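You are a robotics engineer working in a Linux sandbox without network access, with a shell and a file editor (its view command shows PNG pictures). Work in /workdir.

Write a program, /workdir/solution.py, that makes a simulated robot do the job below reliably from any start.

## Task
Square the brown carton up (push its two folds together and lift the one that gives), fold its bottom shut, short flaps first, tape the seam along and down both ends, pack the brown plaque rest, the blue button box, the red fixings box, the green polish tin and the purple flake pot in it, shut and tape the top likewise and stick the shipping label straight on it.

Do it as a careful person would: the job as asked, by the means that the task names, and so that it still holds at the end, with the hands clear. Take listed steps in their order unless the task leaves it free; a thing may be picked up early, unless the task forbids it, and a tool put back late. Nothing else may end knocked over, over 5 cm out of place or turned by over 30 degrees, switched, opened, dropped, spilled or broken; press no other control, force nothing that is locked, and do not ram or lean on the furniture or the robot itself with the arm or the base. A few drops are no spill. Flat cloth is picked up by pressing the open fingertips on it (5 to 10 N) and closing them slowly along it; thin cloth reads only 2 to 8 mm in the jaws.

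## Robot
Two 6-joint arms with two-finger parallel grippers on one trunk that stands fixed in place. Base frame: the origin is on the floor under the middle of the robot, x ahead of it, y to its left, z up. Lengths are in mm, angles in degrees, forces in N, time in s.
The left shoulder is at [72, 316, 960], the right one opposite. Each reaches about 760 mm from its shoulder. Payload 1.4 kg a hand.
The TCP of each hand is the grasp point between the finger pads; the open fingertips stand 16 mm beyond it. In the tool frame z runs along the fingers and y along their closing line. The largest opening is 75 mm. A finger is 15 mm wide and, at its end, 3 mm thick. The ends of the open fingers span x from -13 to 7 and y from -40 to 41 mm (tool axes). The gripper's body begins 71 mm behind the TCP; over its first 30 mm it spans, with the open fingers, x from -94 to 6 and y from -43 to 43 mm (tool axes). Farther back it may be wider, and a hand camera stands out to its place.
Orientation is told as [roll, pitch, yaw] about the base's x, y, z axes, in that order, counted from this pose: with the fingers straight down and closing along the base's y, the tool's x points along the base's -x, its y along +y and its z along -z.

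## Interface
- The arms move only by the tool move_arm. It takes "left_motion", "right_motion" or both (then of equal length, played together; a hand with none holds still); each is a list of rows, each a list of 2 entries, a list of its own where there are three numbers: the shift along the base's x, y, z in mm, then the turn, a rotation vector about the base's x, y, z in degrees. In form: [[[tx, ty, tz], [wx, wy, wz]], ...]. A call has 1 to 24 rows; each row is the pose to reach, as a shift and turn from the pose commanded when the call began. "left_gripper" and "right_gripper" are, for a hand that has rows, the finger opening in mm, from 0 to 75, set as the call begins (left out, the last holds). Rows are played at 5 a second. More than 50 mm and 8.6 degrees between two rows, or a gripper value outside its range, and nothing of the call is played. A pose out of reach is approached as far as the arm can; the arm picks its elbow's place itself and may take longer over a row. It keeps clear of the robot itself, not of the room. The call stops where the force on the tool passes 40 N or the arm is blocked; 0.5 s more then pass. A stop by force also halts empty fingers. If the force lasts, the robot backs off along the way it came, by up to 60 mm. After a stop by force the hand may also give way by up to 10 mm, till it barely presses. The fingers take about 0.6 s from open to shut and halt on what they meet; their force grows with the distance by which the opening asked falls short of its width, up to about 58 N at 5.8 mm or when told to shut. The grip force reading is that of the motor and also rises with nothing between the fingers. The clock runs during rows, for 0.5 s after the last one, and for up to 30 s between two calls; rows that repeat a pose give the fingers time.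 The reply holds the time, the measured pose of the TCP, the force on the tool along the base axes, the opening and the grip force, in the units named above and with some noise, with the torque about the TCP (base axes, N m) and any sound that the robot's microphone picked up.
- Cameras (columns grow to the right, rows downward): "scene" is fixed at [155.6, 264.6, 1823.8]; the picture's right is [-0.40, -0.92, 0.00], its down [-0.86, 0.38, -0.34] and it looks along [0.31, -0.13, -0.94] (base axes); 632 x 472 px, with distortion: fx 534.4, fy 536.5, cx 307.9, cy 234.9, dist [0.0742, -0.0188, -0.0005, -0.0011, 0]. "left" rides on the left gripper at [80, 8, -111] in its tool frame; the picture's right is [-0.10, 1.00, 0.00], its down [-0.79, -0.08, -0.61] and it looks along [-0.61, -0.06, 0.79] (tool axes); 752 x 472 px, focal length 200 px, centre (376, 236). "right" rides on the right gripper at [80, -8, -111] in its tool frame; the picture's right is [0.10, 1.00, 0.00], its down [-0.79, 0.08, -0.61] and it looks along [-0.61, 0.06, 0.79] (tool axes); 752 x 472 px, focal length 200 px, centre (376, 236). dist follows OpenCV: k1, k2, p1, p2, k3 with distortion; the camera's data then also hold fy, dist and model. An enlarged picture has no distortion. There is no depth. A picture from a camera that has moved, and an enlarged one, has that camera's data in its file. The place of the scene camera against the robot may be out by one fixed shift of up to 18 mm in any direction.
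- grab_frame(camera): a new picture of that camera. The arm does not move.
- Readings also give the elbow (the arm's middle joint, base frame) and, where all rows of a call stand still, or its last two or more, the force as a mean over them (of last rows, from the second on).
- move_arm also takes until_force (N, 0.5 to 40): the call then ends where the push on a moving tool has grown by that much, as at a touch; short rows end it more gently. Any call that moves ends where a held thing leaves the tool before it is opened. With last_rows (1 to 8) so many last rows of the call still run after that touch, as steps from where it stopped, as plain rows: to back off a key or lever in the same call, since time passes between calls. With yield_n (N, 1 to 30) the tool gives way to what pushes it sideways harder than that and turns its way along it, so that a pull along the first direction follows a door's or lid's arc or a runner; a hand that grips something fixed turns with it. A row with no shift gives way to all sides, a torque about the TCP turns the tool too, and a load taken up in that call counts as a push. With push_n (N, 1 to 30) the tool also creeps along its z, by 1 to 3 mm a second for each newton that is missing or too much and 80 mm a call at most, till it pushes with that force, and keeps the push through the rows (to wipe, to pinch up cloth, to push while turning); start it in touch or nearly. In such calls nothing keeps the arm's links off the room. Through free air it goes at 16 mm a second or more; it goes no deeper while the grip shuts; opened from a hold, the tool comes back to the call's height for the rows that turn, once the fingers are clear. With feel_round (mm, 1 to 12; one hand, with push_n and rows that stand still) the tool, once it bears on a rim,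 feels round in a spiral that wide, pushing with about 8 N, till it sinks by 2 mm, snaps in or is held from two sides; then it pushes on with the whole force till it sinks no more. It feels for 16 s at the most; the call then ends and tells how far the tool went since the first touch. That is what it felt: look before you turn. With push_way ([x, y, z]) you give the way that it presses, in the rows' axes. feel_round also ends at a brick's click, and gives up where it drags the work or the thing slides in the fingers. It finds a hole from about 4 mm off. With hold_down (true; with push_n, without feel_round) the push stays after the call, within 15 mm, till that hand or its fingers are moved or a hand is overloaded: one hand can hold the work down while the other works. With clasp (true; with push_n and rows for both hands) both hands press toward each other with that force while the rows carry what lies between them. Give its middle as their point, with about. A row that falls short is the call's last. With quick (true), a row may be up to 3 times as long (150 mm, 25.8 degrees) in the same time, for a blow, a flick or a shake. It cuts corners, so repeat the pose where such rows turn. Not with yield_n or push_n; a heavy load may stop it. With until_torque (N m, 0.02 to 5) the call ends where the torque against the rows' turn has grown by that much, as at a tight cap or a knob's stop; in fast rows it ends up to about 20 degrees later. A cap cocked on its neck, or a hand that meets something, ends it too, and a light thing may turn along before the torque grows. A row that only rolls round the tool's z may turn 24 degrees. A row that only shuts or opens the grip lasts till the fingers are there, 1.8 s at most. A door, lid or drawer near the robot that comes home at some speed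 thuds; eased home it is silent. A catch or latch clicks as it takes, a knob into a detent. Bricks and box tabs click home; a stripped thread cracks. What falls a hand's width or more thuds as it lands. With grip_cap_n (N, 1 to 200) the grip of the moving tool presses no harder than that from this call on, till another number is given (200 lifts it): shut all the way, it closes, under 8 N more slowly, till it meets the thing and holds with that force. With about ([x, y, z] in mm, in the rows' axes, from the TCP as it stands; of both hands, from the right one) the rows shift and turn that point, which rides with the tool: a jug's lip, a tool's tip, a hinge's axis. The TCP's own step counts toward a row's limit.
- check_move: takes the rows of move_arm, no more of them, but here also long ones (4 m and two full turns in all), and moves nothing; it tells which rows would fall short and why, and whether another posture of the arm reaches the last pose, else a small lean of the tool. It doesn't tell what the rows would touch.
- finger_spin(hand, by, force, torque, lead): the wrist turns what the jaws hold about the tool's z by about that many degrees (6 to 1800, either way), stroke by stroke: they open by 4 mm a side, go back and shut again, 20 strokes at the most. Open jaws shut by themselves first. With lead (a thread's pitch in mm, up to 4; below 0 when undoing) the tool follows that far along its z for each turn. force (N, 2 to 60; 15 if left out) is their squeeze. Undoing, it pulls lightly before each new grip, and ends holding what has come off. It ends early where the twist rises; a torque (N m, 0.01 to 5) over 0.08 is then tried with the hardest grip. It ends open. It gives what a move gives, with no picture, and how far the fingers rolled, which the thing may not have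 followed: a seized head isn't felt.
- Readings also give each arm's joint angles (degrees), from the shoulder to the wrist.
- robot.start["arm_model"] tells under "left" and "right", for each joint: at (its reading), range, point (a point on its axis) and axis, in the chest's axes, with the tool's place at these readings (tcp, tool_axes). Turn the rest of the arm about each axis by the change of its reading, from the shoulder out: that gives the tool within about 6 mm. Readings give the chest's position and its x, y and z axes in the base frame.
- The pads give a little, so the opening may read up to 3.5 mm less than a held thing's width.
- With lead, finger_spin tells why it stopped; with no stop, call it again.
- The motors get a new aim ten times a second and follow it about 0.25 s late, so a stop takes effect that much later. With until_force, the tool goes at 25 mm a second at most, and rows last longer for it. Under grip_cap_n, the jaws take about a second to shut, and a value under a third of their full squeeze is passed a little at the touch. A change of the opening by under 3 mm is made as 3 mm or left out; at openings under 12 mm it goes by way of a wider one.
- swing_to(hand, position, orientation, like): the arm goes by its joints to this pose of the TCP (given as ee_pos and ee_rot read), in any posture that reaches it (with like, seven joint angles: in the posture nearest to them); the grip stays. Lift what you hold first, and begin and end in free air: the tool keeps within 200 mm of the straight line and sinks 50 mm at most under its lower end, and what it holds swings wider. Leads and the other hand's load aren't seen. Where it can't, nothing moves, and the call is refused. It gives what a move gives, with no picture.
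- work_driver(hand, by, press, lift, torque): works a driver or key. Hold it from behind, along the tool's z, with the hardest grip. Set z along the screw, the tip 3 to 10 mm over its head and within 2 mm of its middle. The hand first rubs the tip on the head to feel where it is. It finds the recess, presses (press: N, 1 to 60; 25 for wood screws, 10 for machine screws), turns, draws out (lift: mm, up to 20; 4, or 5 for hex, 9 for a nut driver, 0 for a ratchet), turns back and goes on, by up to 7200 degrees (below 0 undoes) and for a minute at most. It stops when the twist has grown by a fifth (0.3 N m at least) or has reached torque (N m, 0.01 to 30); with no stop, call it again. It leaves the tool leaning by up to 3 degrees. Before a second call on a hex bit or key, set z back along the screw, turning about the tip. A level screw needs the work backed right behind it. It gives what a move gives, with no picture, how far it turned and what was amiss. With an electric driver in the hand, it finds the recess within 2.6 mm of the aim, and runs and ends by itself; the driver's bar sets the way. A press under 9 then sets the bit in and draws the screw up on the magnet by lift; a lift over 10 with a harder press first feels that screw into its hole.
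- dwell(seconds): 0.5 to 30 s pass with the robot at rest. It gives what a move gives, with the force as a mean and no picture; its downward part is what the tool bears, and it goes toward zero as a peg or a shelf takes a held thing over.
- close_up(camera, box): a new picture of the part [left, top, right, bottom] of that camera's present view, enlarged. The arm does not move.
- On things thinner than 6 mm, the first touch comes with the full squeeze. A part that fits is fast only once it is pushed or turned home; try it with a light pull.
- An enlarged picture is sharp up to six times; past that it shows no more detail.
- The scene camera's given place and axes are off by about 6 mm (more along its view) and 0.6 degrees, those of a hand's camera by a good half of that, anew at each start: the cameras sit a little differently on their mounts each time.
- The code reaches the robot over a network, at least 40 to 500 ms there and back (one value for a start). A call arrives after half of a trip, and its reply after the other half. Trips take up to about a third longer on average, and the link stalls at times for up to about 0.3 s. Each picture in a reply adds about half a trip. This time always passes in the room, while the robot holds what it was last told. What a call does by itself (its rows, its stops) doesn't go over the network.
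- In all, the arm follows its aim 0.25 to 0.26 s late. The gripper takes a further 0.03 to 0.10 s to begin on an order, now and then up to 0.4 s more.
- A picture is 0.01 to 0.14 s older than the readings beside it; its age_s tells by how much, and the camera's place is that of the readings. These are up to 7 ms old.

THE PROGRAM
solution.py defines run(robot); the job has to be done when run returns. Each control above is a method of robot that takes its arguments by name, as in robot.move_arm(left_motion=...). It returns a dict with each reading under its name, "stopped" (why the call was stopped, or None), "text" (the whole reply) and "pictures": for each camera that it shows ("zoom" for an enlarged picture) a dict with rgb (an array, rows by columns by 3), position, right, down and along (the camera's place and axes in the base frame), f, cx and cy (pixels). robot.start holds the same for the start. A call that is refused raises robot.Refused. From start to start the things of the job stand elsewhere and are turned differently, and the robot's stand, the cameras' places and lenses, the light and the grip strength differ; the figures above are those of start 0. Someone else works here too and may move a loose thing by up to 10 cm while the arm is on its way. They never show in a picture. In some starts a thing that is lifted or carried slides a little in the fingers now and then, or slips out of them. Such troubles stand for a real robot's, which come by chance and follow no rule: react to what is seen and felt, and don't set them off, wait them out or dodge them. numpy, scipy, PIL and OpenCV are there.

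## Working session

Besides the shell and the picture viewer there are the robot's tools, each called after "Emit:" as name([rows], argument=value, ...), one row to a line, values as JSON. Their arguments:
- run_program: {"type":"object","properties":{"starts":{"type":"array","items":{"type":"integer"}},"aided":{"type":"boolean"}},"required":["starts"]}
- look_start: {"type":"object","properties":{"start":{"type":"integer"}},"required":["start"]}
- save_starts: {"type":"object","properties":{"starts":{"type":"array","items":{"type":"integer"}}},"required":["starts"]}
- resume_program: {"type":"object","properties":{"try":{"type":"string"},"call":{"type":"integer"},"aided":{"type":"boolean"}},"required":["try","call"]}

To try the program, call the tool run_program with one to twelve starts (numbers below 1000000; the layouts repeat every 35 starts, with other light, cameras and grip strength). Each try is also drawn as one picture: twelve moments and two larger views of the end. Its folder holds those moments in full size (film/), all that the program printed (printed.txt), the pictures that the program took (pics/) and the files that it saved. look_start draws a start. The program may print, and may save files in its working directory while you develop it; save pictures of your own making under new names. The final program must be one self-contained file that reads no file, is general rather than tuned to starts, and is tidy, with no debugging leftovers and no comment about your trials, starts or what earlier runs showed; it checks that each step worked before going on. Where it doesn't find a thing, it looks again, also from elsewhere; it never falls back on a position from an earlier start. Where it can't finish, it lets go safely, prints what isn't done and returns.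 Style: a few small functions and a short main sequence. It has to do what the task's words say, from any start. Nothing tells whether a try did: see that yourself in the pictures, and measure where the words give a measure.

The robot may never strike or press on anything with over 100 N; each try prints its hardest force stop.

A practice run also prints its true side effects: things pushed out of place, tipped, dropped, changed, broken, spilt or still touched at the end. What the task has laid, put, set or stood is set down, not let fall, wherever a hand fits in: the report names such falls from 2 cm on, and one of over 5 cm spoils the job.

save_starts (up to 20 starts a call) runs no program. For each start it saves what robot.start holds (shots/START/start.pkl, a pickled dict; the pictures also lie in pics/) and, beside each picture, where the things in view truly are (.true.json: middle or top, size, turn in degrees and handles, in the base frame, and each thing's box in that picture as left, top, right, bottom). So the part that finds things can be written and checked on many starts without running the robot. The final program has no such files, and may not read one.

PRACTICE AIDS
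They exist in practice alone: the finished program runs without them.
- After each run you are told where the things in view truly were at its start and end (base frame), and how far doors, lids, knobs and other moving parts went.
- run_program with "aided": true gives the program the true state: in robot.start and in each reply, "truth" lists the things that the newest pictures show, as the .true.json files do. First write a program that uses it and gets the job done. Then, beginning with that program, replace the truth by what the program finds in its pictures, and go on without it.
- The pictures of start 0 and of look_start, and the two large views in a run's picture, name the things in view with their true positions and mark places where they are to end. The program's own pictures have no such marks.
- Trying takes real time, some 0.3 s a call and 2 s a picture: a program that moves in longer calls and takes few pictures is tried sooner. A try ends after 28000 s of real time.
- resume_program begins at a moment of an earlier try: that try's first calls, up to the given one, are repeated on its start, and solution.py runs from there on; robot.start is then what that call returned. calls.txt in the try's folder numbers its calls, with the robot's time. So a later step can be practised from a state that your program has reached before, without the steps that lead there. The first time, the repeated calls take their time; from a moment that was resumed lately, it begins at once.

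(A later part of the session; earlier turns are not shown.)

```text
truly, at the start (base frame, mm): brown carton middle [406.0, 117.0, 742.0], turned -80.0 degrees; brown plaque rest middle [446.0, 360.0, 767.0], turned 128.0 degrees; brown carton inside top [362.0, 109.0, 828.0], turned -80.0 degrees; blue button box middle [663.0, 472.0, 769.0], turned 128.0 degrees; red fixings box middle [544.0, 487.0, 770.0], turned 128.0 degrees; green polish tin middle [530.0, 374.0, 766.0], turned 128.0 degrees; purple flake pot middle [606.0, 402.0, 774.0], turned 128.0 degrees; shipping label middle [395.0, -423.0, 830.0], turned -94.0 degrees; label feeder middle [421.0, -425.0, 792.0], turned -94.0 degrees; packing board middle [445.0, -354.0, 747.0], turned -94.0 degrees; red tape gun middle [449.0, -269.0, 784.0], turned -4.0 degrees; brown carton right bottom flap middle [355.0, -101.0, 745.0], turned to -0.0 degrees (shut 90.0, open 0.0); brown carton back bottom flap middle [345.0, -67.0, 752.0], turned to 0.0 degrees (shut 90.0, open 0.0); brown carton back wall middle [437.0, -50.0, 752.0], turned to 178.0 degrees (shut 90.0, open 0.0); order board middle [555.0, 432.0, 747.0], turned 128.0 degrees
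truly, at the end (base frame, mm): brown carton middle [480.0, -116.0, 792.0], turned -166.0 degrees; brown carton inside top [460.0, -32.0, 748.0], turned -166.0 degrees; shipping label middle [469.0, -71.0, 845.0], turned -77.0 degrees; brown carton right top flap middle [383.0, -51.0, 839.0], turned to 90.0 degrees (shut 90.0, open 0.0); brown carton front top flap middle [470.0, -75.0, 843.0], turned to 90.2 degrees (shut 90.0, open 0.0); red tape gun middle [447.0, -274.0, 784.0], turned -5.0 degrees; label feeder middle [421.0, -424.0, 792.0], turned -94.0 degrees; brown carton right wall middle [341.0, -61.0, 792.0], turned to 89.9 degrees (shut 90.0, open 0.0); packing board middle [445.0, -354.0, 747.0], turned -94.0 degrees; brown carton back top flap middle [449.0, 10.0, 843.0], turned to 90.1 degrees (shut 90.0, open 0.0); brown carton left top flap middle [536.0, -14.0, 839.0], turned to 90.0 degrees (shut 90.0, open 0.0); brown carton back wall middle [439.0, 52.0, 792.0], turned to 90.1 degrees (shut 90.0, open 0.0); brown carton front bottom flap middle [470.0, -75.0, 742.0], turned to 90.0 degrees (shut 90.0, open 0.0)
truly, parts that move: brown carton right bottom flap turns from 90 (shut) to 0 (open) degrees: -0 at the start, -0 to 144.1 on the way, 89.7 at the end; brown carton back bottom flap turns from 90 (shut) to 0 (open) degrees: 0 at the start, 0 to 90.3 on the way, 90 at the end; brown carton back wall turns from 90 (shut) to 0 (open) degrees: 178 at the start, 45 to 178 on the way, 90.1 at the end; brown carton left top flap turns from 90 (shut) to 0 (open) degrees: 0 at the start, -75.6 to 137.3 on the way, 90 at the end; brown carton left wall turns from 90 (shut) to 0 (open) degrees: 2 at the start, 2 to 117.6 on the way, 89.9 at the end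; brown carton front top flap turns from 90 (shut) to 0 (open) degrees: 0 at the start, -5 to 90.3 on the way, 90.2 at the end; brown carton right wall turns from 90 (shut) to 0 (open) degrees: 2 at the start, 2 to 135 on the way, 89.9 at the end; brown carton left bottom flap turns from 90 (shut) to 0 (open) degrees: 0 at the start, 0 to 145.3 on the way, 89.7 at the end
The carton is packed, taped and labelled.

start 197: the program ran to its end; ended at 817 s after 383 calls; force stops 0; side effects: none; picture: runs/105_start197/film.png
truly, at the start (base frame, mm): brown plaque rest middle [563.0, 353.0, 767.0], turned -121.0 degrees; brown carton inside top [435.0, 100.0, 828.0], turned -84.0 degrees; blue button box middle [379.0, 514.0, 769.0], turned -121.0 degrees; red fixings box middle [409.0, 398.0, 770.0], turned -121.0 degrees; green polish tin middle [519.0, 426.0, 766.0], turned -121.0 degrees; purple flake pot middle [465.0, 486.0, 774.0], turned -121.0 degrees; shipping label middle [396.0, -411.0, 830.0], turned -93.0 degrees; brown carton back bottom flap middle [403.0, -74.0, 752.0], turned to 0.0 degrees (shut 90.0, open 0.0); brown carton front bottom flap middle [386.0, 95.0, 742.0], turned to 0.0 degrees (shut 90.0, open 0.0); brown carton left bottom flap middle [386.0, 130.0, 749.0], turned to 0.0 degrees (shut 90.0, open 0.0); brown carton back wall middle [497.0, -65.0, 752.0], turned to 178.0 degrees (shut 90.0, open 0.0); brown carton left wall middle [476.0, 139.0, 749.0], turned to 2.0 degrees (shut 90.0, open 0.0); order board middle [456.0, 428.0, 747.0], turned -121.0 degrees; red tape gun middle [449.0, -257.0, 784.0], turned -3.0 degrees; brown carton back top flap middle [590.0, -55.0, 752.0], turned to 0.0 degrees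 (shut 90.0, open 0.0); brown carton front top flap middle [573.0, 114.0, 742.0], turned to 0.0 degrees (shut 90.0, open 0.0)
truly, at the end (base frame, mm): brown carton middle [480.0, -132.0, 792.0], turned -167.0 degrees; brown plaque rest middle [499.0, -79.0, 759.0], turned 13.0 degrees; brown carton inside top [461.0, -47.0, 748.0], turned -167.0 degrees; shipping label middle [466.0, -82.0, 845.0], turned -76.0 degrees; brown carton right top flap middle [384.0, -65.0, 839.0], turned to 90.0 degrees (shut 90.0, open 0.0); brown carton front top flap middle [470.0, -90.0, 843.0], turned to 90.2 degrees (shut 90.0, open 0.0); red tape gun middle [455.0, -262.0, 784.0], turned -6.0 degrees; brown carton right wall middle [342.0, -74.0, 792.0], turned to 89.8 degrees (shut 90.0, open 0.0); label feeder middle [422.0, -413.0, 792.0], turned -93.0 degrees; brown carton back top flap middle [450.0, -5.0, 843.0], turned to 90.2 degrees (shut 90.0, open 0.0); packing board middle [445.0, -342.0, 747.0], turned -93.0 degrees; brown carton left top flap middle [537.0, -30.0, 839.0], turned to 90.0 degrees (shut 90.0, open 0.0); order board middle [456.0, 428.0, 747.0], turned -121.0 degrees; brown carton front bottom flap middle [470.0, -90.0, 742.0], turned to 90.0 degrees (shut 90.0, open 0.0); brown carton back wall middle [441.0, 37.0, 792.0], turned to 90.2 degrees (shut 90.0, open 0.0)
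truly, parts that move: brown carton back bottom flap turns from 90 (shut) to 0 (open) degrees: 0 at the start, 0 to 90.3 on the way, 90 at the end; brown carton front bottom flap turns from 90 (shut) to 0 (open) degrees: 0 at the start, 0 to 90.3 on the way, 90 at the end; brown carton left bottom flap turns from 90 (shut) to 0 (open) degrees: 0 at the start, 0 to 144.9 on the way, 89.7 at the end; brown carton back wall turns from 90 (shut) to 0 (open) degrees: 178 at the start, 45 to 178 on the way, 90.2 at the end; brown carton left wall turns from 90 (shut) to 0 (open) degrees: 2 at the start, 2 to 117.9 on the way, 89.8 at the end; brown carton back top flap turns from 90 (shut) to 0 (open) degrees: 0 at the start, -0.4 to 90.3 on the way, 90.2 at the end; brown carton front top flap turns from 90 (shut) to 0 (open) degrees: 0 at the start, -5.7 to 90.3 on the way, 90.2 at the end; brown carton left top flap turns from 90 (shut) to 0 (open) degrees: 0 at the start, -77.5 to 137.2 on the way, 90 at the end
The carton is packed, taped and labelled.

start 198: the program ran to its end; ended at 845 s after 384 calls; force stops 0; side effects: none; picture: runs/105_start198/film.png
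truly, at the start (base frame, mm): brown carton middle [477.0, 75.0, 742.0], turned -90.0 degrees; brown plaque rest middle [495.0, 509.0, 767.0], turned 38.0 degrees; brown carton inside top [432.0, 75.0, 828.0], turned -90.0 degrees; blue button box middle [607.0, 292.0, 769.0], turned 38.0 degrees; red fixings box middle [621.0, 411.0, 770.0], turned 38.0 degrees; green polish tin middle [509.0, 425.0, 766.0], turned 38.0 degrees; purple flake pot middle [537.0, 349.0, 774.0], turned 38.0 degrees; shipping label middle [446.0, -436.0, 830.0], turned -91.0 degrees; brown carton back bottom flap middle [383.0, -95.0, 752.0], turned to 0.0 degrees (shut 90.0, open 0.0); brown carton front bottom flap middle [383.0, 75.0, 742.0], turned to 0.0 degrees (shut 90.0, open 0.0); brown carton left bottom flap middle [387.0, 110.0, 749.0], turned to 0.0 degrees (shut 90.0, open 0.0); brown carton back wall middle [477.0, -95.0, 752.0], turned to 178.0 degrees (shut 90.0, open 0.0); brown carton left wall middle [477.0, 110.0, 749.0], turned to 2.0 degrees (shut 90.0, open 0.0); brown carton back top flap middle [571.0, -95.0, 752.0], turned to 0.0 degrees (shut 90.0, open 0.0); red tape gun middle [491.0, -279.0, 784.0], turned -1.0 degrees; brown carton front top flap middle [571.0, 75.0, 742.0], turned to 0.0 degrees (shut 90.0, open 0.0)
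truly, at the end (base frame, mm): brown carton middle [460.0, -139.0, 792.0], turned -169.0 degrees; brown carton inside top [444.0, -54.0, 748.0], turned -169.0 degrees; blue button box middle [496.0, -16.0, 761.0], turned -170.0 degrees; shipping label middle [450.0, -91.0, 845.0], turned -78.0 degrees; brown carton right top flap middle [366.0, -69.0, 839.0], turned to 90.0 degrees (shut 90.0, open 0.0); brown carton front top flap middle [452.0, -97.0, 843.0], turned to 90.2 degrees (shut 90.0, open 0.0); brown carton right wall middle [324.0, -78.0, 792.0], turned to 89.7 degrees (shut 90.0, open 0.0); red tape gun middle [487.0, -281.0, 784.0], turned -2.0 degrees; brown carton back top flap middle [435.0, -12.0, 843.0], turned to 90.2 degrees (shut 90.0, open 0.0); label feeder middle [472.0, -436.0, 792.0], turned -91.0 degrees; brown carton left top flap middle [520.0, -39.0, 839.0], turned to 90.0 degrees (shut 90.0, open 0.0); packing board middle [492.0, -364.0, 747.0], turned -91.0 degrees; brown carton back wall middle [426.0, 31.0, 792.0], turned to 90.3 degrees (shut 90.0, open 0.0); brown carton front bottom flap middle [452.0, -97.0, 742.0], turned to 90.0 degrees (shut 90.0, open 0.0)
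truly, parts that move: brown carton back bottom flap turns from 90 (shut) to 0 (open) degrees: 0 at the start, 0 to 90.3 on the way, 90 at the end; brown carton front bottom flap turns from 90 (shut) to 0 (open) degrees: 0 at the start, 0 to 90.3 on the way, 90 at the end; brown carton left bottom flap turns from 90 (shut) to 0 (open) degrees: 0 at the start, 0 to 146.6 on the way, 89.7 at the end; brown carton back wall turns from 90 (shut) to 0 (open) degrees: 178 at the start, 45 to 178 on the way, 90.3 at the end; brown carton left wall turns from 90 (shut) to 0 (open) degrees: 2 at the start, 2 to 121.1 on the way, 89.7 at the end; brown carton back top flap turns from 90 (shut) to 0 (open) degrees: 0 at the start, -0.7 to 90.3 on the way, 90.2 at the end; brown carton front top flap turns from 90 (shut) to 0 (open) degrees: 0 at the start, -7 to 90.3 on the way, 90.2 at the end; brown carton left top flap turns from 90 (shut) to 0 (open) degrees: 0 at the start, -75.6 to 137.3 on the way, 90 at the end
The carton is packed, taped and labelled.

start 199: the program ran to its end; ended at 499 s after 225 calls; force stops 0; side effects: none; picture: runs/105_start199/film.png
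truly, at the start (base frame, mm): brown carton middle [425.0, 124.0, 742.0], turned -65.0 degrees; brown plaque rest middle [649.0, 192.0, 767.0], turned 177.0 degrees; brown carton inside top [384.0, 105.0, 828.0], turned -65.0 degrees; blue button box middle [706.0, 429.0, 769.0], turned 177.0 degrees; red fixings box middle [617.0, 349.0, 770.0], turned 177.0 degrees; green polish tin middle [693.0, 265.0, 766.0], turned 177.0 degrees; purple flake pot middle [721.0, 341.0, 774.0], turned 177.0 degrees; shipping label middle [467.0, -518.0, 830.0], turned -89.0 degrees; brown carton back bottom flap middle [411.0, -69.0, 752.0], turned to 0.0 degrees (shut 90.0, open 0.0); brown carton front bottom flap middle [339.0, 85.0, 742.0], turned to 0.0 degrees (shut 90.0, open 0.0); brown carton left wall middle [410.0, 156.0, 749.0], turned to 2.0 degrees (shut 90.0, open 0.0); brown carton left bottom flap middle [328.0, 118.0, 749.0], turned to 0.0 degrees (shut 90.0, open 0.0); brown carton left top flap middle [491.0, 194.0, 749.0], turned to 0.0 degrees (shut 90.0, open 0.0); brown carton front top flap middle [510.0, 163.0, 742.0], turned to 0.0 degrees (shut 90.0, open 0.0); brown carton back wall middle [496.0, -30.0, 752.0], turned to 178.0 degrees (shut 90.0, open 0.0); order board middle [665.0, 321.0, 747.0], turned 177.0 degrees
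truly, at the end (base frame, mm): brown carton middle [530.0, -72.0, 792.0], turned -95.0 degrees; brown plaque rest middle [649.0, 192.0, 767.0], turned 177.0 degrees; brown carton inside top [444.0, -64.0, 748.0], turned -95.0 degrees; blue button box middle [706.0, 429.0, 769.0], turned 177.0 degrees; red fixings box middle [617.0, 349.0, 770.0], turned 177.0 degrees; green polish tin middle [693.0, 265.0, 766.0], turned 177.0 degrees; purple flake pot middle [721.0, 341.0, 774.0], turned 177.0 degrees; shipping label middle [467.0, -518.0, 830.0], turned -89.0 degrees; brown carton right top flap middle [430.0, -220.0, 869.0], turned to -47.0 degrees (shut 90.0, open 0.0); brown carton back top flap middle [358.0, -61.0, 886.0], turned to 1.2 degrees (shut 90.0, open 0.0); brown carton left top flap middle [456.0, 86.0, 868.0], turned to -47.2 degrees (shut 90.0, open 0.0); brown carton right wall middle [432.0, -188.0, 792.0], turned to 88.3 degrees (shut 90.0, open 0.0); brown carton front top flap middle [530.0, -72.0, 886.0], turned to 0.3 degrees (shut 90.0, open 0.0); brown carton back wall middle [357.0, -61.0, 792.0], turned to 91.7 degrees (shut 90.0, open 0.0); red tape gun middle [506.0, -361.0, 784.0], turned 0.0 degrees; brown carton right bottom flap middle [435.0, -145.0, 746.0], turned to 89.9 degrees (shut 90.0, open 0.0)
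truly, parts that move: brown carton back bottom flap turns from 90 (shut) to 0 (open) degrees: 0 at the start, 0 to 90.3 on the way, 90.1 at the end; brown carton front bottom flap turns from 90 (shut) to 0 (open) degrees: 0 at the start, 0 to 90.3 on the way, 90.2 at the end; brown carton left wall turns from 90 (shut) to 0 (open) degrees: 2 at the start, 2 to 117.5 on the way, 88.3 at the end; brown carton left bottom flap turns from 90 (shut) to 0 (open) degrees: 0 at the start, 0 to 143.7 on the way, 89.9 at the end; brown carton left top flap turns from 90 (shut) to 0 (open) degrees: 0 at the start, -83.4 to 0 on the way, -47.2 at the end; brown carton front top flap turns from 90 (shut) to 0 (open) degrees: 0 at the start, -5.5 to 1.2 on the way, 0.3 at the end; brown carton back wall turns from 90 (shut) to 0 (open) degrees: 178 at the start, 45 to 178 on the way, 91.7 at the end; brown carton right bottom flap turns from 90 (shut) to 0 (open) degrees: -0 at the start, -0 to 145.3 on the way, 89.9 at the end
Giving up: the short flaps do not stay spread. Not done: pack it, shut and tape its top, label it.

start 200: the program ran to its end; ended at 968 s after 461 calls; force stops 2, the hardest at 43 N; side effects: none; picture: runs/105_start200/film.png
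truly, at the start (base frame, mm): brown carton middle [377.0, 125.0, 742.0], turned -90.0 degrees; brown plaque rest middle [419.0, 534.0, 767.0], turned 61.0 degrees; brown carton inside top [332.0, 125.0, 828.0], turned -90.0 degrees; blue button box middle [606.0, 378.0, 769.0], turned 61.0 degrees; red fixings box middle [573.0, 493.0, 770.0], turned 61.0 degrees; green polish tin middle [464.0, 463.0, 766.0], turned 61.0 degrees; purple flake pot middle [519.0, 403.0, 774.0], turned 61.0 degrees; shipping label middle [357.0, -417.0, 830.0], turned -90.0 degrees; brown carton back bottom flap middle [283.0, -45.0, 752.0], turned to 0.0 degrees (shut 90.0, open 0.0); brown carton back wall middle [377.0, -45.0, 752.0], turned to 178.0 degrees (shut 90.0, open 0.0); brown carton front bottom flap middle [283.0, 125.0, 742.0], turned to 0.0 degrees (shut 90.0, open 0.0); brown carton left bottom flap middle [287.0, 160.0, 749.0], turned to 0.0 degrees (shut 90.0, open 0.0); brown carton left wall middle [377.0, 160.0, 749.0], turned to 2.0 degrees (shut 90.0, open 0.0); brown carton back top flap middle [471.0, -45.0, 752.0], turned to 0.0 degrees (shut 90.0, open 0.0); brown carton front top flap middle [471.0, 125.0, 742.0], turned to 0.0 degrees (shut 90.0, open 0.0); brown carton left top flap middle [467.0, 160.0, 749.0], turned to 0.0 degrees (shut 90.0, open 0.0)
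truly, at the end (base frame, mm): brown carton middle [459.0, -137.0, 792.0], turned -170.0 degrees; brown carton inside top [444.0, -52.0, 748.0], turned -170.0 degrees; blue button box middle [492.0, -15.0, 761.0], turned -172.0 degrees; shipping label middle [449.0, -91.0, 845.0], turned -79.0 degrees; brown carton right top flap middle [366.0, -65.0, 839.0], turned to 90.0 degrees (shut 90.0, open 0.0); brown carton front top flap middle [451.0, -94.0, 843.0], turned to 90.2 degrees (shut 90.0, open 0.0); red tape gun middle [399.0, -259.0, 784.0], turned -1.0 degrees; label feeder middle [383.0, -417.0, 792.0], turned -90.0 degrees; brown carton right wall middle [324.0, -72.0, 792.0], turned to 89.7 degrees (shut 90.0, open 0.0); brown carton back top flap middle [436.0, -9.0, 843.0], turned to 90.2 degrees (shut 90.0, open 0.0); packing board middle [402.0, -345.0, 747.0], turned -90.0 degrees; brown carton left top flap middle [521.0, -38.0, 839.0], turned to 90.0 degrees (shut 90.0, open 0.0); brown carton front bottom flap middle [451.0, -94.0, 742.0], turned to 90.0 degrees (shut 90.0, open 0.0); brown carton back wall middle [429.0, 34.0, 792.0], turned to 90.3 degrees (shut 90.0, open 0.0)
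truly, parts that move: brown carton back bottom flap turns from 90 (shut) to 0 (open) degrees: 0 at the start, 0 to 90.3 on the way, 90 at the end; brown carton back wall turns from 90 (shut) to 0 (open) degrees: 178 at the start, 45 to 178 on the way, 90.3 at the end; brown carton front bottom flap turns from 90 (shut) to 0 (open) degrees: 0 at the start, 0 to 90.3 on the way, 90 at the end; brown carton left bottom flap turns from 90 (shut) to 0 (open) degrees: 0 at the start, 0 to 145.3 on the way, 89.7 at the end; brown carton left wall turns from 90 (shut) to 0 (open) degrees: 2 at the start, 2 to 119.3 on the way, 89.7 at the end; brown carton back top flap turns from 90 (shut) to 0 (open) degrees: 0 at the start, -0.1 to 90.3 on the way, 90.2 at the end; brown carton front top flap turns from 90 (shut) to 0 (open) degrees: 0 at the start, -7.2 to 90.3 on the way, 90.2 at the end; brown carton left top flap turns from 90 (shut) to 0 (open) degrees: 0 at the start, -75.6 to 137.2 on the way, 90 at the end
Backing off: stopped in row 19 (right hand): the force on the tool passed its limit at 42 N (the readings are from after the stop); the commanded pose is now the measured one
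Backing off: stopped in row 19 (right hand): the force on the tool passed its limit at 43 N (the readings are from after the stop); the commanded pose is now the measured one
Backing off: stopped in row 6 (left hand): the held thing left the tool; the commanded pose is now the measured one
The carton is packed, taped and labelled.

start 201: the program ran to its end; ended at 928 s after 392 calls; force stops 0; side effects: none; picture: runs/105_start201/film.png
truly, at the start (base frame, mm): brown carton middle [436.0, 129.0, 742.0], turned -90.0 degrees; brown plaque rest middle [452.0, 501.0, 767.0], turned 64.0 degrees; brown carton inside top [392.0, 129.0, 828.0], turned -90.0 degrees; blue button box middle [649.0, 356.0, 769.0], turned 64.0 degrees; red fixings box middle [609.0, 469.0, 770.0], turned 64.0 degrees; green polish tin middle [502.0, 432.0, 766.0], turned 64.0 degrees; purple flake pot middle [561.0, 376.0, 774.0], turned 64.0 degrees; shipping label middle [463.0, -401.0, 830.0], turned -89.0 degrees; brown carton back bottom flap middle [343.0, -41.0, 752.0], turned to 0.0 degrees (shut 90.0, open 0.0); brown carton back wall middle [437.0, -41.0, 752.0], turned to 178.0 degrees (shut 90.0, open 0.0); brown carton front bottom flap middle [342.0, 129.0, 742.0], turned to 0.0 degrees (shut 90.0, open 0.0); brown carton left bottom flap middle [346.0, 164.0, 749.0], turned to 0.0 degrees (shut 90.0, open 0.0); order board middle [565.0, 435.0, 747.0], turned 64.0 degrees; brown carton left wall middle [436.0, 164.0, 749.0], turned to 2.0 degrees (shut 90.0, open 0.0); brown carton back top flap middle [530.0, -41.0, 752.0], turned to 0.0 degrees (shut 90.0, open 0.0); brown carton left top flap middle [526.0, 164.0, 749.0], turned to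 0.0 degrees (shut 90.0, open 0.0)
truly, at the end (base frame, mm): brown carton middle [461.0, -123.0, 792.0], turned -167.0 degrees; brown carton inside top [442.0, -38.0, 748.0], turned -167.0 degrees; blue button box middle [494.0, 2.0, 761.0], turned -167.0 degrees; shipping label middle [447.0, -72.0, 845.0], turned -77.0 degrees; brown carton right top flap middle [365.0, -55.0, 839.0], turned to 90.0 degrees (shut 90.0, open 0.0); brown carton front top flap middle [452.0, -80.0, 843.0], turned to 90.2 degrees (shut 90.0, open 0.0); brown carton right wall middle [323.0, -64.0, 792.0], turned to 89.8 degrees (shut 90.0, open 0.0); brown carton back top flap middle [432.0, 5.0, 843.0], turned to 90.2 degrees (shut 90.0, open 0.0); red tape gun middle [502.0, -244.0, 784.0], turned -1.0 degrees; label feeder middle [489.0, -401.0, 792.0], turned -89.0 degrees; brown carton left top flap middle [519.0, -21.0, 839.0], turned to 90.0 degrees (shut 90.0, open 0.0); packing board middle [507.0, -329.0, 747.0], turned -89.0 degrees; brown carton front bottom flap middle [452.0, -80.0, 742.0], turned to 90.0 degrees (shut 90.0, open 0.0); brown carton back wall middle [423.0, 47.0, 792.0], turned to 90.2 degrees (shut 90.0, open 0.0)
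truly, parts that move: brown carton back bottom flap turns from 90 (shut) to 0 (open) degrees: 0 at the start, 0 to 90.3 on the way, 90 at the end; brown carton back wall turns from 90 (shut) to 0 (open) degrees: 178 at the start, 45 to 178 on the way, 90.2 at the end; brown carton front bottom flap turns from 90 (shut) to 0 (open) degrees: 0 at the start, 0 to 90.3 on the way, 90 at the end; brown carton left bottom flap turns from 90 (shut) to 0 (open) degrees: 0 at the start, 0 to 144.4 on the way, 89.7 at the end; brown carton left wall turns from 90 (shut) to 0 (open) degrees: 2 at the start, 2 to 118.5 on the way, 89.8 at the end; brown carton back top flap turns from 90 (shut) to 0 (open) degrees: 0 at the start, 0 to 90.3 on the way, 90.2 at the end; brown carton left top flap turns from 90 (shut) to 0 (open) degrees: 0 at the start, -75.7 to 137.2 on the way, 90 at the end; brown carton front top flap turns from 90 (shut) to 0 (open) degrees: 0 at the start, -7.9 to 90.3 on the way, 90.2 at the end
The carton is packed, taped and labelled.
```

```bash
cd /workdir; cp solution.py dev/solution_105.py; cp -r dev/src dev/src_bak_105; wc solution.py; ls; ls dev | head -100; ls runs 2>/dev/null | tail -20
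```

```text
 1603  9684 76103 solution.py
G
L
R
S
T
dev
pics
runs
shots
solution.py
start0
view
__pycache__
a174.py
a174b.py
a188.py
a188b.py
a188c.py
ba.py
br.py
c1.py
c2.py
c3.py
c4.py
c5.py
c6.py
cal_0.pkl
cal_29.pkl
cal_7.pkl
design.py
dry.py
ed.py
fitshow.py
g1.py
g10.py
g11.py
g12.py
g2.py
g3.py
g4.py
g5.py
g6.py
g7.py
g8.py
g9.py
gb.py
gun.py
harness.py
hb.py
ib.py
ib2.py
k0.py
kin.py
lay.py
lib.py
mk.py
montage.py
moved.py
off.py
p1.py
p2.py
pb.py
pb2.py
rb.py
ro.py
sb.py
sb2.py
sh.py
side.py
solution_096.py
solution_100.py
solution_102.py
solution_105.py
sp.py
src
src_bak_066
src_bak_070
src_bak_072
src_bak_073
src_bak_075
src_bak_079
src_bak_086
src_bak_090
src_bak_092
src_bak_094
src_bak_098
src_bak_100
src_bak_102
src_bak_105
t.py
t1.py
t10.py
t2.py
t3.py
t4.py
t5.py
t6.py
t7.py
t8.py
t9.py
tabs.py
tp.py
v1.py
v2.py
v3.py
v4.py
vb.py
vis.py
vs.py
vx.py
wall.py
wb.py
102_start185
102_start186
102_start187
102_start188
102_start189
102_start190
102_start209
104_start188
105_start188
105_start189
105_start191
105_start192
105_start193
105_start195
105_start196
105_start197
105_start198
105_start199
105_start200
105_start201
```

```bash
cd /workdir; grep -n "SPREAD" -r dev/src; sed -n '/^def spread_flaps/,/^def [a-z_]*(.*$/p' dev/src/5_pack.py | head -80; cat dev/sp.py; cat dev/a188.py; cat dev/rb.py
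```

```text
dev/src/5_pack.py:4:SPREAD = {angle: standing(UPRIGHT, (angle, 0)) for angle in (-35, -40)}
dev/src/5_pack.py:22:        if see_carton(rig, bench, {0: standing(UPRIGHT), **SPREAD}) < 0:
dev/src/5_pack.py:83:    opening, carton = min(item.width + 24, 75), corners_of(SPREAD, bench.carton)
dev/src/5_pack.py:134:        item, place = locate(rig, item.name, shapes, place, ["left"], 200, 90, corners_of(SPREAD, bench.carton))
dev/src/5_pack.py:150:        see_carton(rig, bench, SPREAD)
dev/src/4_steps.py:496:    bring(rig, bench, UPRIGHT, SPREAD[-40], bench.packing)
def spread_flaps(rig, bench):
    """Bends the short flaps outward to let a hand in."""
    def flap(hand, angle, up=0):
        point = (0, SIDE[hand] * (LENGTH / 2 - 4 + 55 * sin(angle)), UPRIGHT + DEPTH + 55 * cos(angle) + up)
        return bench.carton.aim(point, finger(hand, 10))

    for _ in range(3):
        with rig.backing_off():
            rig.both(flap, [(-45, 80), (-45,)], grip=0)
            rig.both(flap, [(0,), (30,), (60,), (90,)], step=20, rest=10)
            rig.both(flap, [(30, 10), (30, 90)])
        if see_carton(rig, bench, {0: standing(UPRIGHT), **SPREAD}) < 0:
            return
    raise Failed("the short flaps do not stay spread")


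def from_shoulder(place):
import sys,glob
from PIL import Image
from montage import montage
run,cols,w,a,b=sys.argv[1],*map(int,sys.argv[2:6])
F=[f for f in sorted(glob.glob(f'/workdir/runs/{run}/pics/*.png')) if a<=int(f.split('/')[-1][:3])<=b]
montage([Image.open(f).convert('RGB') for f in F],'/workdir/view/m1.png',cols,w,[f.split('/')[-1][:3] for f in F])
from rb import *
import json
def state():
    d,b,items,reply=pickle.load(open('/workdir/runs/102_start188/state_1.pkl','rb'))
    rig=rig_of(188); rig.errors=d['errors']; rig.table=d['table']
    bench=Bench.__new__(Bench); bench.__dict__={k:Place(*v) for k,v in b.items()}
    return rig,bench
def pic(rig,n,cam):
    f=glob.glob(f'/workdir/runs/102_start188/pics/{n:03d}*.png')[0]
    j=json.load(open(f[:-3]+'json')); j['rgb']=np.array(Image.open(f).convert('RGB')); v=View(cam,j); v.n=n
    if cam in SIDE:
        e,fr=rig.mount[cam]; tool=v.axes@fr.T; v.joints=inverse(cam,v.eye-tool@e,tool); v.opening=55
    v.eye,v.axes=rig.camera_pose(cam,v.joints,rig.errors[cam]); return v
if __name__=='__main__':
    rig,bench=state(); print(bench.__dict__)
    V=[pic(rig,n,'right') for n in (169,173,176)]
    show([overhead([v],56,(480,-200),(200,150),.5).rgb for v in V],3,600)
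"""rebuild the state of a plain run: rb.py RUN START"""
from off import *
import json
def views_of(rig,run):
    V=[]
    for f in sorted(glob.glob(f'/workdir/runs/{run}/pics/*.png'))[3:]:
        j=json.load(open(f[:-3]+'json')); j['rgb']=np.array(Image.open(f).convert('RGB'))
        cam=f[:-4].split('_')[-1]
        if cam=='zoom': cam='scene' if np.linalg.norm(vec(*j['position'])-rig.wide['scene'].eye)<5 else 'left'
        v=View(cam,j); v.n=int(f.split('/')[-1][:3])
        if cam in SIDE:
            e,fr=rig.mount[cam]; tool=v.axes@fr.T; v.joints=inverse(cam,v.eye-tool@e,tool)
        v.eye,v.axes=rig.camera_pose(cam,v.joints,rig.errors[cam]); V.append(v)
    return V
def rig_of(start): return Rig(types.SimpleNamespace(start=pickle.load(open(f'/workdir/shots/{start}/start.pkl','rb'))))
if __name__=='__main__':
    run,start=sys.argv[1:3]; rig=rig_of(start); bench=Bench(rig,views_of(rig,run)[:26])
    print(rig.errors,rig.table,bench.packing,bench.order,list(bench.items.values()))
    d={k:v for k,v in rig.__dict__.items() if k not in('robot','reply','wide')}; d['aim']={h:tuple(a) for h,a in rig.aim.items()}; d['wide']={c:v.__dict__ for c,v in rig.wide.items()}
    d['load']={}; d['obstacles']=bench.obstacles; b={k:tuple(v) for k,v in bench.__dict__.items() if isinstance(v,Place)}
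    pickle.dump((d,b,[tuple(p) for p in bench.items.values()],{k:v for k,v in rig.reply.items() if k!='pictures'}),open(f'/workdir/runs/{run}/state_1.pkl','wb'))
```

```bash
cd /workdir; cat runs/105_start199/printed.txt; ls runs/105_start199 runs/105_start199/pics | grep png | tail -20; tail -20 runs/105_start199/calls.txt | cut -c1-160; cat dev/src/3_vision.py
```

```text
Giving up: the short flaps do not stay spread. Not done: pack it, shut and tape its top, label it.
203_zoom.png
204_zoom.png
215_zoom.png
216_zoom.png
218_zoom.png
223_zoom.png
224_zoom.png
225_zoom.png
231_zoom.png
232_zoom.png
233_zoom.png
238_zoom.png
239_zoom.png
240_zoom.png
246_zoom.png
247_zoom.png
248_zoom.png
253_zoom.png
254_zoom.png
255_zoom.png
206 459.6 s close_up
207 460.0 s close_up
208 460.2 s close_up
209 466.5 s move_arm
210 470.9 s move_arm
211 472.4 s move_arm
212 475.2 s move_arm
213 475.4 s close_up
214 475.5 s close_up
215 475.7 s close_up
216 482.3 s move_arm
217 486.7 s move_arm
218 488.1 s move_arm
219 491.1 s move_arm
220 491.2 s close_up
221 491.4 s close_up
222 491.5 s close_up
223 495.9 s move_arm
224 497.4 s move_arm
225 499.0 s move_arm
# ---------------------------------------------------------------- shapes: lists of (corners, colour)

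def rectangle(length, width, z, x=0, y=0, colour=None):
    return vec(x, y, z) + vec((1, 1, 0), (-1, 1, 0), (-1, -1, 0), (1, -1, 0)) * (length / 2, width / 2, 0), colour


def disc(length, width, z, x=0, y=0, colour=None):
    return vec(*[(x + length / 2 * cos(a), y + width / 2 * sin(a), z) for a in range(0, 360, 15)]), colour


def line(*ends):
    return vec(*ends), None


def rim(faces, place):
    """Points along the outline of a shape's first face."""
    corners = place.outer(faces[0][0])
    return np.concatenate(np.linspace(corners, np.roll(corners, 1, 0), 200 // len(corners)))


LENGTH, WIDTH, DEPTH, FLAP, CARD, TAPE = 240, 170, 101, 85, 3.5, 48
BOARD, FLAT_HEIGHT, GUN_HEIGHT, LABEL_HEIGHT = 15, 13.5, 44, 90
OPEN, SHUT = (0, 0), (90, 90)
WHITE, DARK, RED, ORANGE, LILAC = (238, 234, 230), (75, 72, 72), (215, 60, 45), (205, 120, 45), (150, 100, 185)

FLAT_CARTON = [rectangle(271, 410, 11), line((50, 35, 13), (135, 35, 13)), line((-50, 35, 13), (-135, 35, 13))]
TABLE_EDGE = [line(-550 * Y, 550 * Y)]
PACKING_BOARD, ORDER_BOARD = [rectangle(340, 280, BOARD, colour=DARK)], [rectangle(200, 320, BOARD)]
ROLL, HANDLE = (39, 10), [rectangle(121, 21, 58, -92.5, -18, RED), rectangle(121, 21, 30, -92.5, -18)]
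GUN = [disc(108, 108, 68, *ROLL, ORANGE), disc(108, 108, 20, *ROLL), disc(74, 74, 71, *ROLL, RED),
       disc(24, 24, 69, 142, -47), *HANDLE]
UPTURNED_GUN = [disc(108, 108, 66, 39, -46, ORANGE), disc(108, 108, 18, 39, -46), disc(74, 74, 67, 39, -46, RED),
                (vec((-38, -6, 71), (-38, -61, 71), (72, -61, 71), (153, 7, 71), (147, 17, 71)), None), *HANDLE]


class Item(namedtuple("Item", "name outline length width height top side slots", defaults=((),))):
    """A thing to be packed, with the colours of its top and its sides and the widths of slots along its top."""

    @property
    def twist(self):
        return 90 * (self.outline is rectangle)

    def shape(self, floor=BOARD):
        faces = [(self.width, self.height, self.top), (self.width, 0, self.side)]
        faces += [(slot, self.height, None) for slot in self.slots]
        return [self.outline(self.length, width, floor + z, colour=colour) for width, z, colour in faces]


class Cylinder(Item):
    """A round thing that lies on its side."""

    def shape(self, floor=BOARD):
        end, axis = disc(self.width, self.width, 0)[0] @ turn(90 * Y), floor + self.width / 2
        ends = [(end + (x, 0, axis), None) for x in (-self.length / 2, self.length / 2)]
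        return [rectangle(self.length, self.width, axis, colour=self.top)] + ends


ITEMS = [Item("brown plaque rest", rectangle, 130, 42, 24, (125, 85, 60), (90, 55, 40), (11,)),
         Item("blue button box", rectangle, 100, 56, 28, (75, 98, 140), (45, 62, 95)),
         Item("red fixings box", rectangle, 62, 42, 30, (240, 108, 92), (165, 45, 35)),
         Item("green polish tin", disc, 52, 52, 22, (70, 170, 105), None),
         Item("purple flake pot", disc, 43, 43, 38, WHITE, (85, 60, 115))]
FALLEN = [ITEMS[-1]._replace(top=LILAC), Cylinder(ITEMS[-1].name, rectangle, 38, 43, 43, LILAC, None),
          *(box._replace(width=box.height, height=box.width, slots=()) for box in ITEMS if box.outline is rectangle)]


def ways_to_lie(item, floor):
    return {lying: lying.shape(floor) for lying in ITEMS + FALLEN if lying.name == item.name}


def label_shape(height):
    return [rectangle(114, 76, height, colour=WHITE)]


def standing(floor, upper=OPEN, shear=90):
    """The carton, its length along y and its walls from `floor` up; `upper` holds the short and long flaps' folds."""
    short, long = (WIDTH + CARD) / 2 * vec(sin(shear), -cos(shear), 0), (LENGTH + CARD) / 2 * Y
    ring = vec(short + long, long - short, -short - long, short - long) + (floor + DEPTH) * Z
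    faces = []
    for a, b, fold, drop in zip(ring, np.roll(ring, -1, 0), upper * 2, (3, 0) * 2):
        flap, hinge = FLAP * (np.cross(Z, unit(b - a)) * sin(fold) + Z * cos(fold)), -drop * Z * (fold != 0)
        cut = CARD * unit(np.cross(flap, b - a))
        faces += [(vec(a, b, b + way, a + way) + start, None)
                  for start, way in ((0, -a[2] * Z), (hinge, flap), (hinge + flap - cut / 2, cut))]
    return faces


def taped(floor):
    return standing(floor, SHUT) + [rectangle(TAPE, LENGTH + 2 * CARD, floor + DEPTH + CARD)]


def lying(faces, middle, shear=90):
    """The standing carton, tipped toward the robot; the height `middle` comes to x = 0."""
    shift = vec(0, -WIDTH / 2 * cos(shear), WIDTH / 2 * sin(shear) + CARD)
    return [((corners - middle * Z) @ turn(90 * Y) + shift, None) for corners, _ in faces]


# ---------------------------------------------------------------- finding things

def overhead(views, height, middle=(480, 0), reach=(400, 720), size=2):
    """The median of all views, redrawn from straight above for things of this height."""
    rows, columns = (np.arange(-r, r + size, size) for r in reach)
    grid = np.stack(np.broadcast_arrays(middle[0] - rows[:, None], middle[1] - columns, height), -1)
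    layers, count = [], 0
    for view in views:
        pixels = view.pixels(grid)
        shown = view.shows(pixels)[..., None]
        layers.append(np.where(shown, sample(view.rgb, pixels), 255))
        count = count + shown
    rgb = np.take_along_axis(np.sort(layers, axis=0), count[None] // 2, axis=0)[0]
    return View("overhead", dict(rgb=rgb, position=(*middle, height + 1e5), right=-Y, down=-X, along=-Z,
                                 f=1e5 / size, cx=len(columns) / 2, cy=len(rows) / 2))


def hue(rgb):
    total = np.sum(rgb, -1, keepdims=True, dtype=np.float32) + 30
    return np.concatenate([np.float32(rgb) / total, .15 * np.log(total)], -1)


def unhidden(points, eye, faces):
    """Which points no face hides from the eye."""
    seen, rays = np.ones(len(points), bool), unit(eye - points)
    for corners, _ in faces:
        if len(corners) > 2:
            sides = unit(np.roll(corners, -1, 0) - corners)
            normal = unit(np.cross(sides[0], sides[1]))
            reach = (corners[0] - points) @ normal / (rays @ normal + 1e-9)
            inset = np.cross(sides, (points + rays * reach[:, None])[:, None] - corners) @ normal
            seen &= (reach < 2) | (inset.min(1) < 2)
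    return seen


def evidence(view, faces, place, grain):
    """What the view should show of a shape near this place: points, weights, tangents or None, map to read them in."""
    eye = place.local(view.eye)
    scale = view.focal[0] / np.linalg.norm(eye - faces[0][0].mean(0))
    blur = .6 * grain * scale
    sides = {tuple(np.round(a + b, 2)): (a, b - a)
             for corners, _ in faces for a, b in zip(corners, np.roll(corners, -1, 0))}.values()
    spacing = sum(np.linalg.norm(side) for _, side in sides) / (150 if grain > 4 else 500)
    points, tangents = np.swapaxes([(a + side * (i + .5) / n, unit(side)) for a, side in sides
                                    for n in [1 + int(np.linalg.norm(side) / spacing)] for i in range(n)], 0, 1)
    seen = unhidden(points, eye, faces)
    # Edges that coincide in the picture count once.
    spots = view.pixels(place.outer(points[seen])) / (scale * spacing)
    lengths = spacing / np.exp(-distances(spots, spots) ** 2).sum(1).clip(1)
    yield points[seen], lengths, tangents[seen], blurred(view.edges, blur) * max(1, blur / 1.5)
    for corners, colour in faces:
        if colour:
            ring = np.r_[corners, (corners + np.roll(corners, 1, 0)) / 2] if len(corners) == 4 else corners[::2]
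            points = np.concatenate([ring + share * (ring.mean(0) - ring) for share in (.15, .3, .6)])
            alike = np.exp(-((hue(view.rgb) - hue(colour)) ** 2).sum(2) / .09 ** 2)
            yield points[unhidden(points, eye, faces)], 1, None, blurred(alike, blur)


# `score` tells how well edges and colours match. `merit` ranks one shape against another: for shapes without
# colours it is the length of edges found less that of edges missed.
Fit = namedtuple("Fit", "place score merit")
TRACE, FAINT, CLEAR, UNMISTAKABLE = .15, .22, .38, .85


def search(views, faces, guess, reach, twist, grain):
    """The best of the places on a grid round the guess."""
    radius = max(np.hypot(*corners[:, :2].T).max() for corners, _ in faces)
    xs, ys, yaws = (np.linspace(-r, r, 1 + 2 * int(np.ceil(r / step)))
                    for r, step in ((reach, grain), (reach, grain), (twist, np.degrees(1.3 * grain / radius))))
    shifts = np.stack(np.meshgrid(xs, ys, 0), -1).reshape(-1, 1, 3) + guess.at()
    totals, support = np.zeros((2, len(yaws), len(shifts))), np.zeros(len(yaws))
    counts = np.ones_like(totals)
    for view in views:
        for points, weights, tangents, chart in evidence(view, faces, guess, grain):
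            for i, yaw in enumerate(yaws if len(points) else []):
                frame = turn((guess.yaw + yaw) * Z).T
                pixels = view.pixels(points @ frame + shifts)
                values, shown = sample(chart, pixels), view.shows(pixels) * np.float32(weights)
                if tangents is not None:
                    ahead = view.pixels((points + tangents) @ frame + guess.at())
                    u, v = unit(ahead - pixels[len(shifts) // 2] + 1e-6).T
                    values = values[..., 0] * (v * v - u * u) - values[..., 1] * 2 * u * v
                    support[i] += ((values.clip(0, 1) * shown).max(0) - shown.max(0) / 2).sum()
                totals[int(tangents is None), i] += (values * shown).sum(1)
                counts[int(tangents is None), i] += shown.sum(1)
    edges, colours = totals / counts.max((1, 2), keepdims=True)
    coloured = any(colour for _, colour in faces)
    scores = edges * np.sqrt(colours) if coloured else edges
    i, k = np.unravel_index(scores.argmax(), scores.shape)
    return Fit(Place(*shifts[k, 0, :2], guess.yaw + yaws[i]), scores[i, k], scores[i, k] if coloured else support[i])


def fit(views, faces, guess, reach, twist):
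    """Where the shape lies, within `reach` and `twist` of the guess."""
    radius = max(np.hypot(*corners[:, :2].T).max() for corners, _ in faces)
    for grain in (7, 2.3, .7):
        best = search(views, faces, guess, reach, twist, grain)
        guess, reach = best.place, grain * max(1.3, 280 / max(radius, 60))
        twist = min(twist, np.degrees(1.7 * grain / radius))
    return best


def best_fit(views, shapes, guess, reach, twist):
    fits = {state: fit(views, faces, guess, reach, twist) for state, faces in shapes.items()}
    return max(fits.items(), key=lambda pair: pair[1].merit)


def corners_of(shapes, place):
    return place.outer(np.concatenate([corners for faces in shapes.values() for corners, _ in faces]))


def glimpse(rig, shapes, guess, cameras, reach, twist, clutter=None):
    """Given a thing's possible shapes by state: the state that new pictures show best, and its fit."""
    region = np.concatenate([corners_of(shapes, guess) + .7 * reach * way for way in (X, -X, Y, -Y)])
    views = [rig.look(camera, region) for camera in cameras]
    if clutter is not None:
        for view in views:
            view.blank(clutter)
    return best_fit(views, shapes, guess, reach, twist)


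def locate(rig, name, shapes, guess, cameras=CAMERAS, reach=115, twist=15, clutter=None):
    """Looks for a thing near the guess, then more widely and from elsewhere. Gives its state and place."""
    for shift in (ZERO, vec(-30, 0, 50), vec(70, 0, 20)):
        if shift.any():
            rig.move(**{hand: rig.shifted(hand, shift) for hand in SIDE if hand in cameras}, rest=1)
            reach, twist = reach + 60, max(twist, min(2.5 * twist, 90))
        state, (place, score, _) = glimpse(rig, shapes, guess, cameras, reach, twist, clutter)
        if score > CLEAR:
            return state, place
    raise Failed(f"the {name} is not to be seen")


def home_in(rig, hand, opening, name, shape_at, viewpoint, place, **options):
    """Looks at a thing from the viewpoint that goes with its place, till two looks agree."""
    for _ in range(5):
        rig.move(**{hand: [viewpoint(place)]}, grip=opening, rest=2)
        guess, place = place, locate(rig, name, {"at rest": shape_at(place)}, place, [hand], **options)[1]
        if place.near(guess, 9, 6):
            return place
    raise Stopped(f"the looks at the {name} do not agree")


def still_there(rig, hand, shape, place):
    """A last look, just before the fingers go round a thing."""
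    found = glimpse(rig, {"at rest": shape}, place, [hand], 25, 4)[1]
    return found.score > TRACE and abs((found.place.at() - place.at()) @ rig.aim[hand].axes[:, 1]) < 12
```

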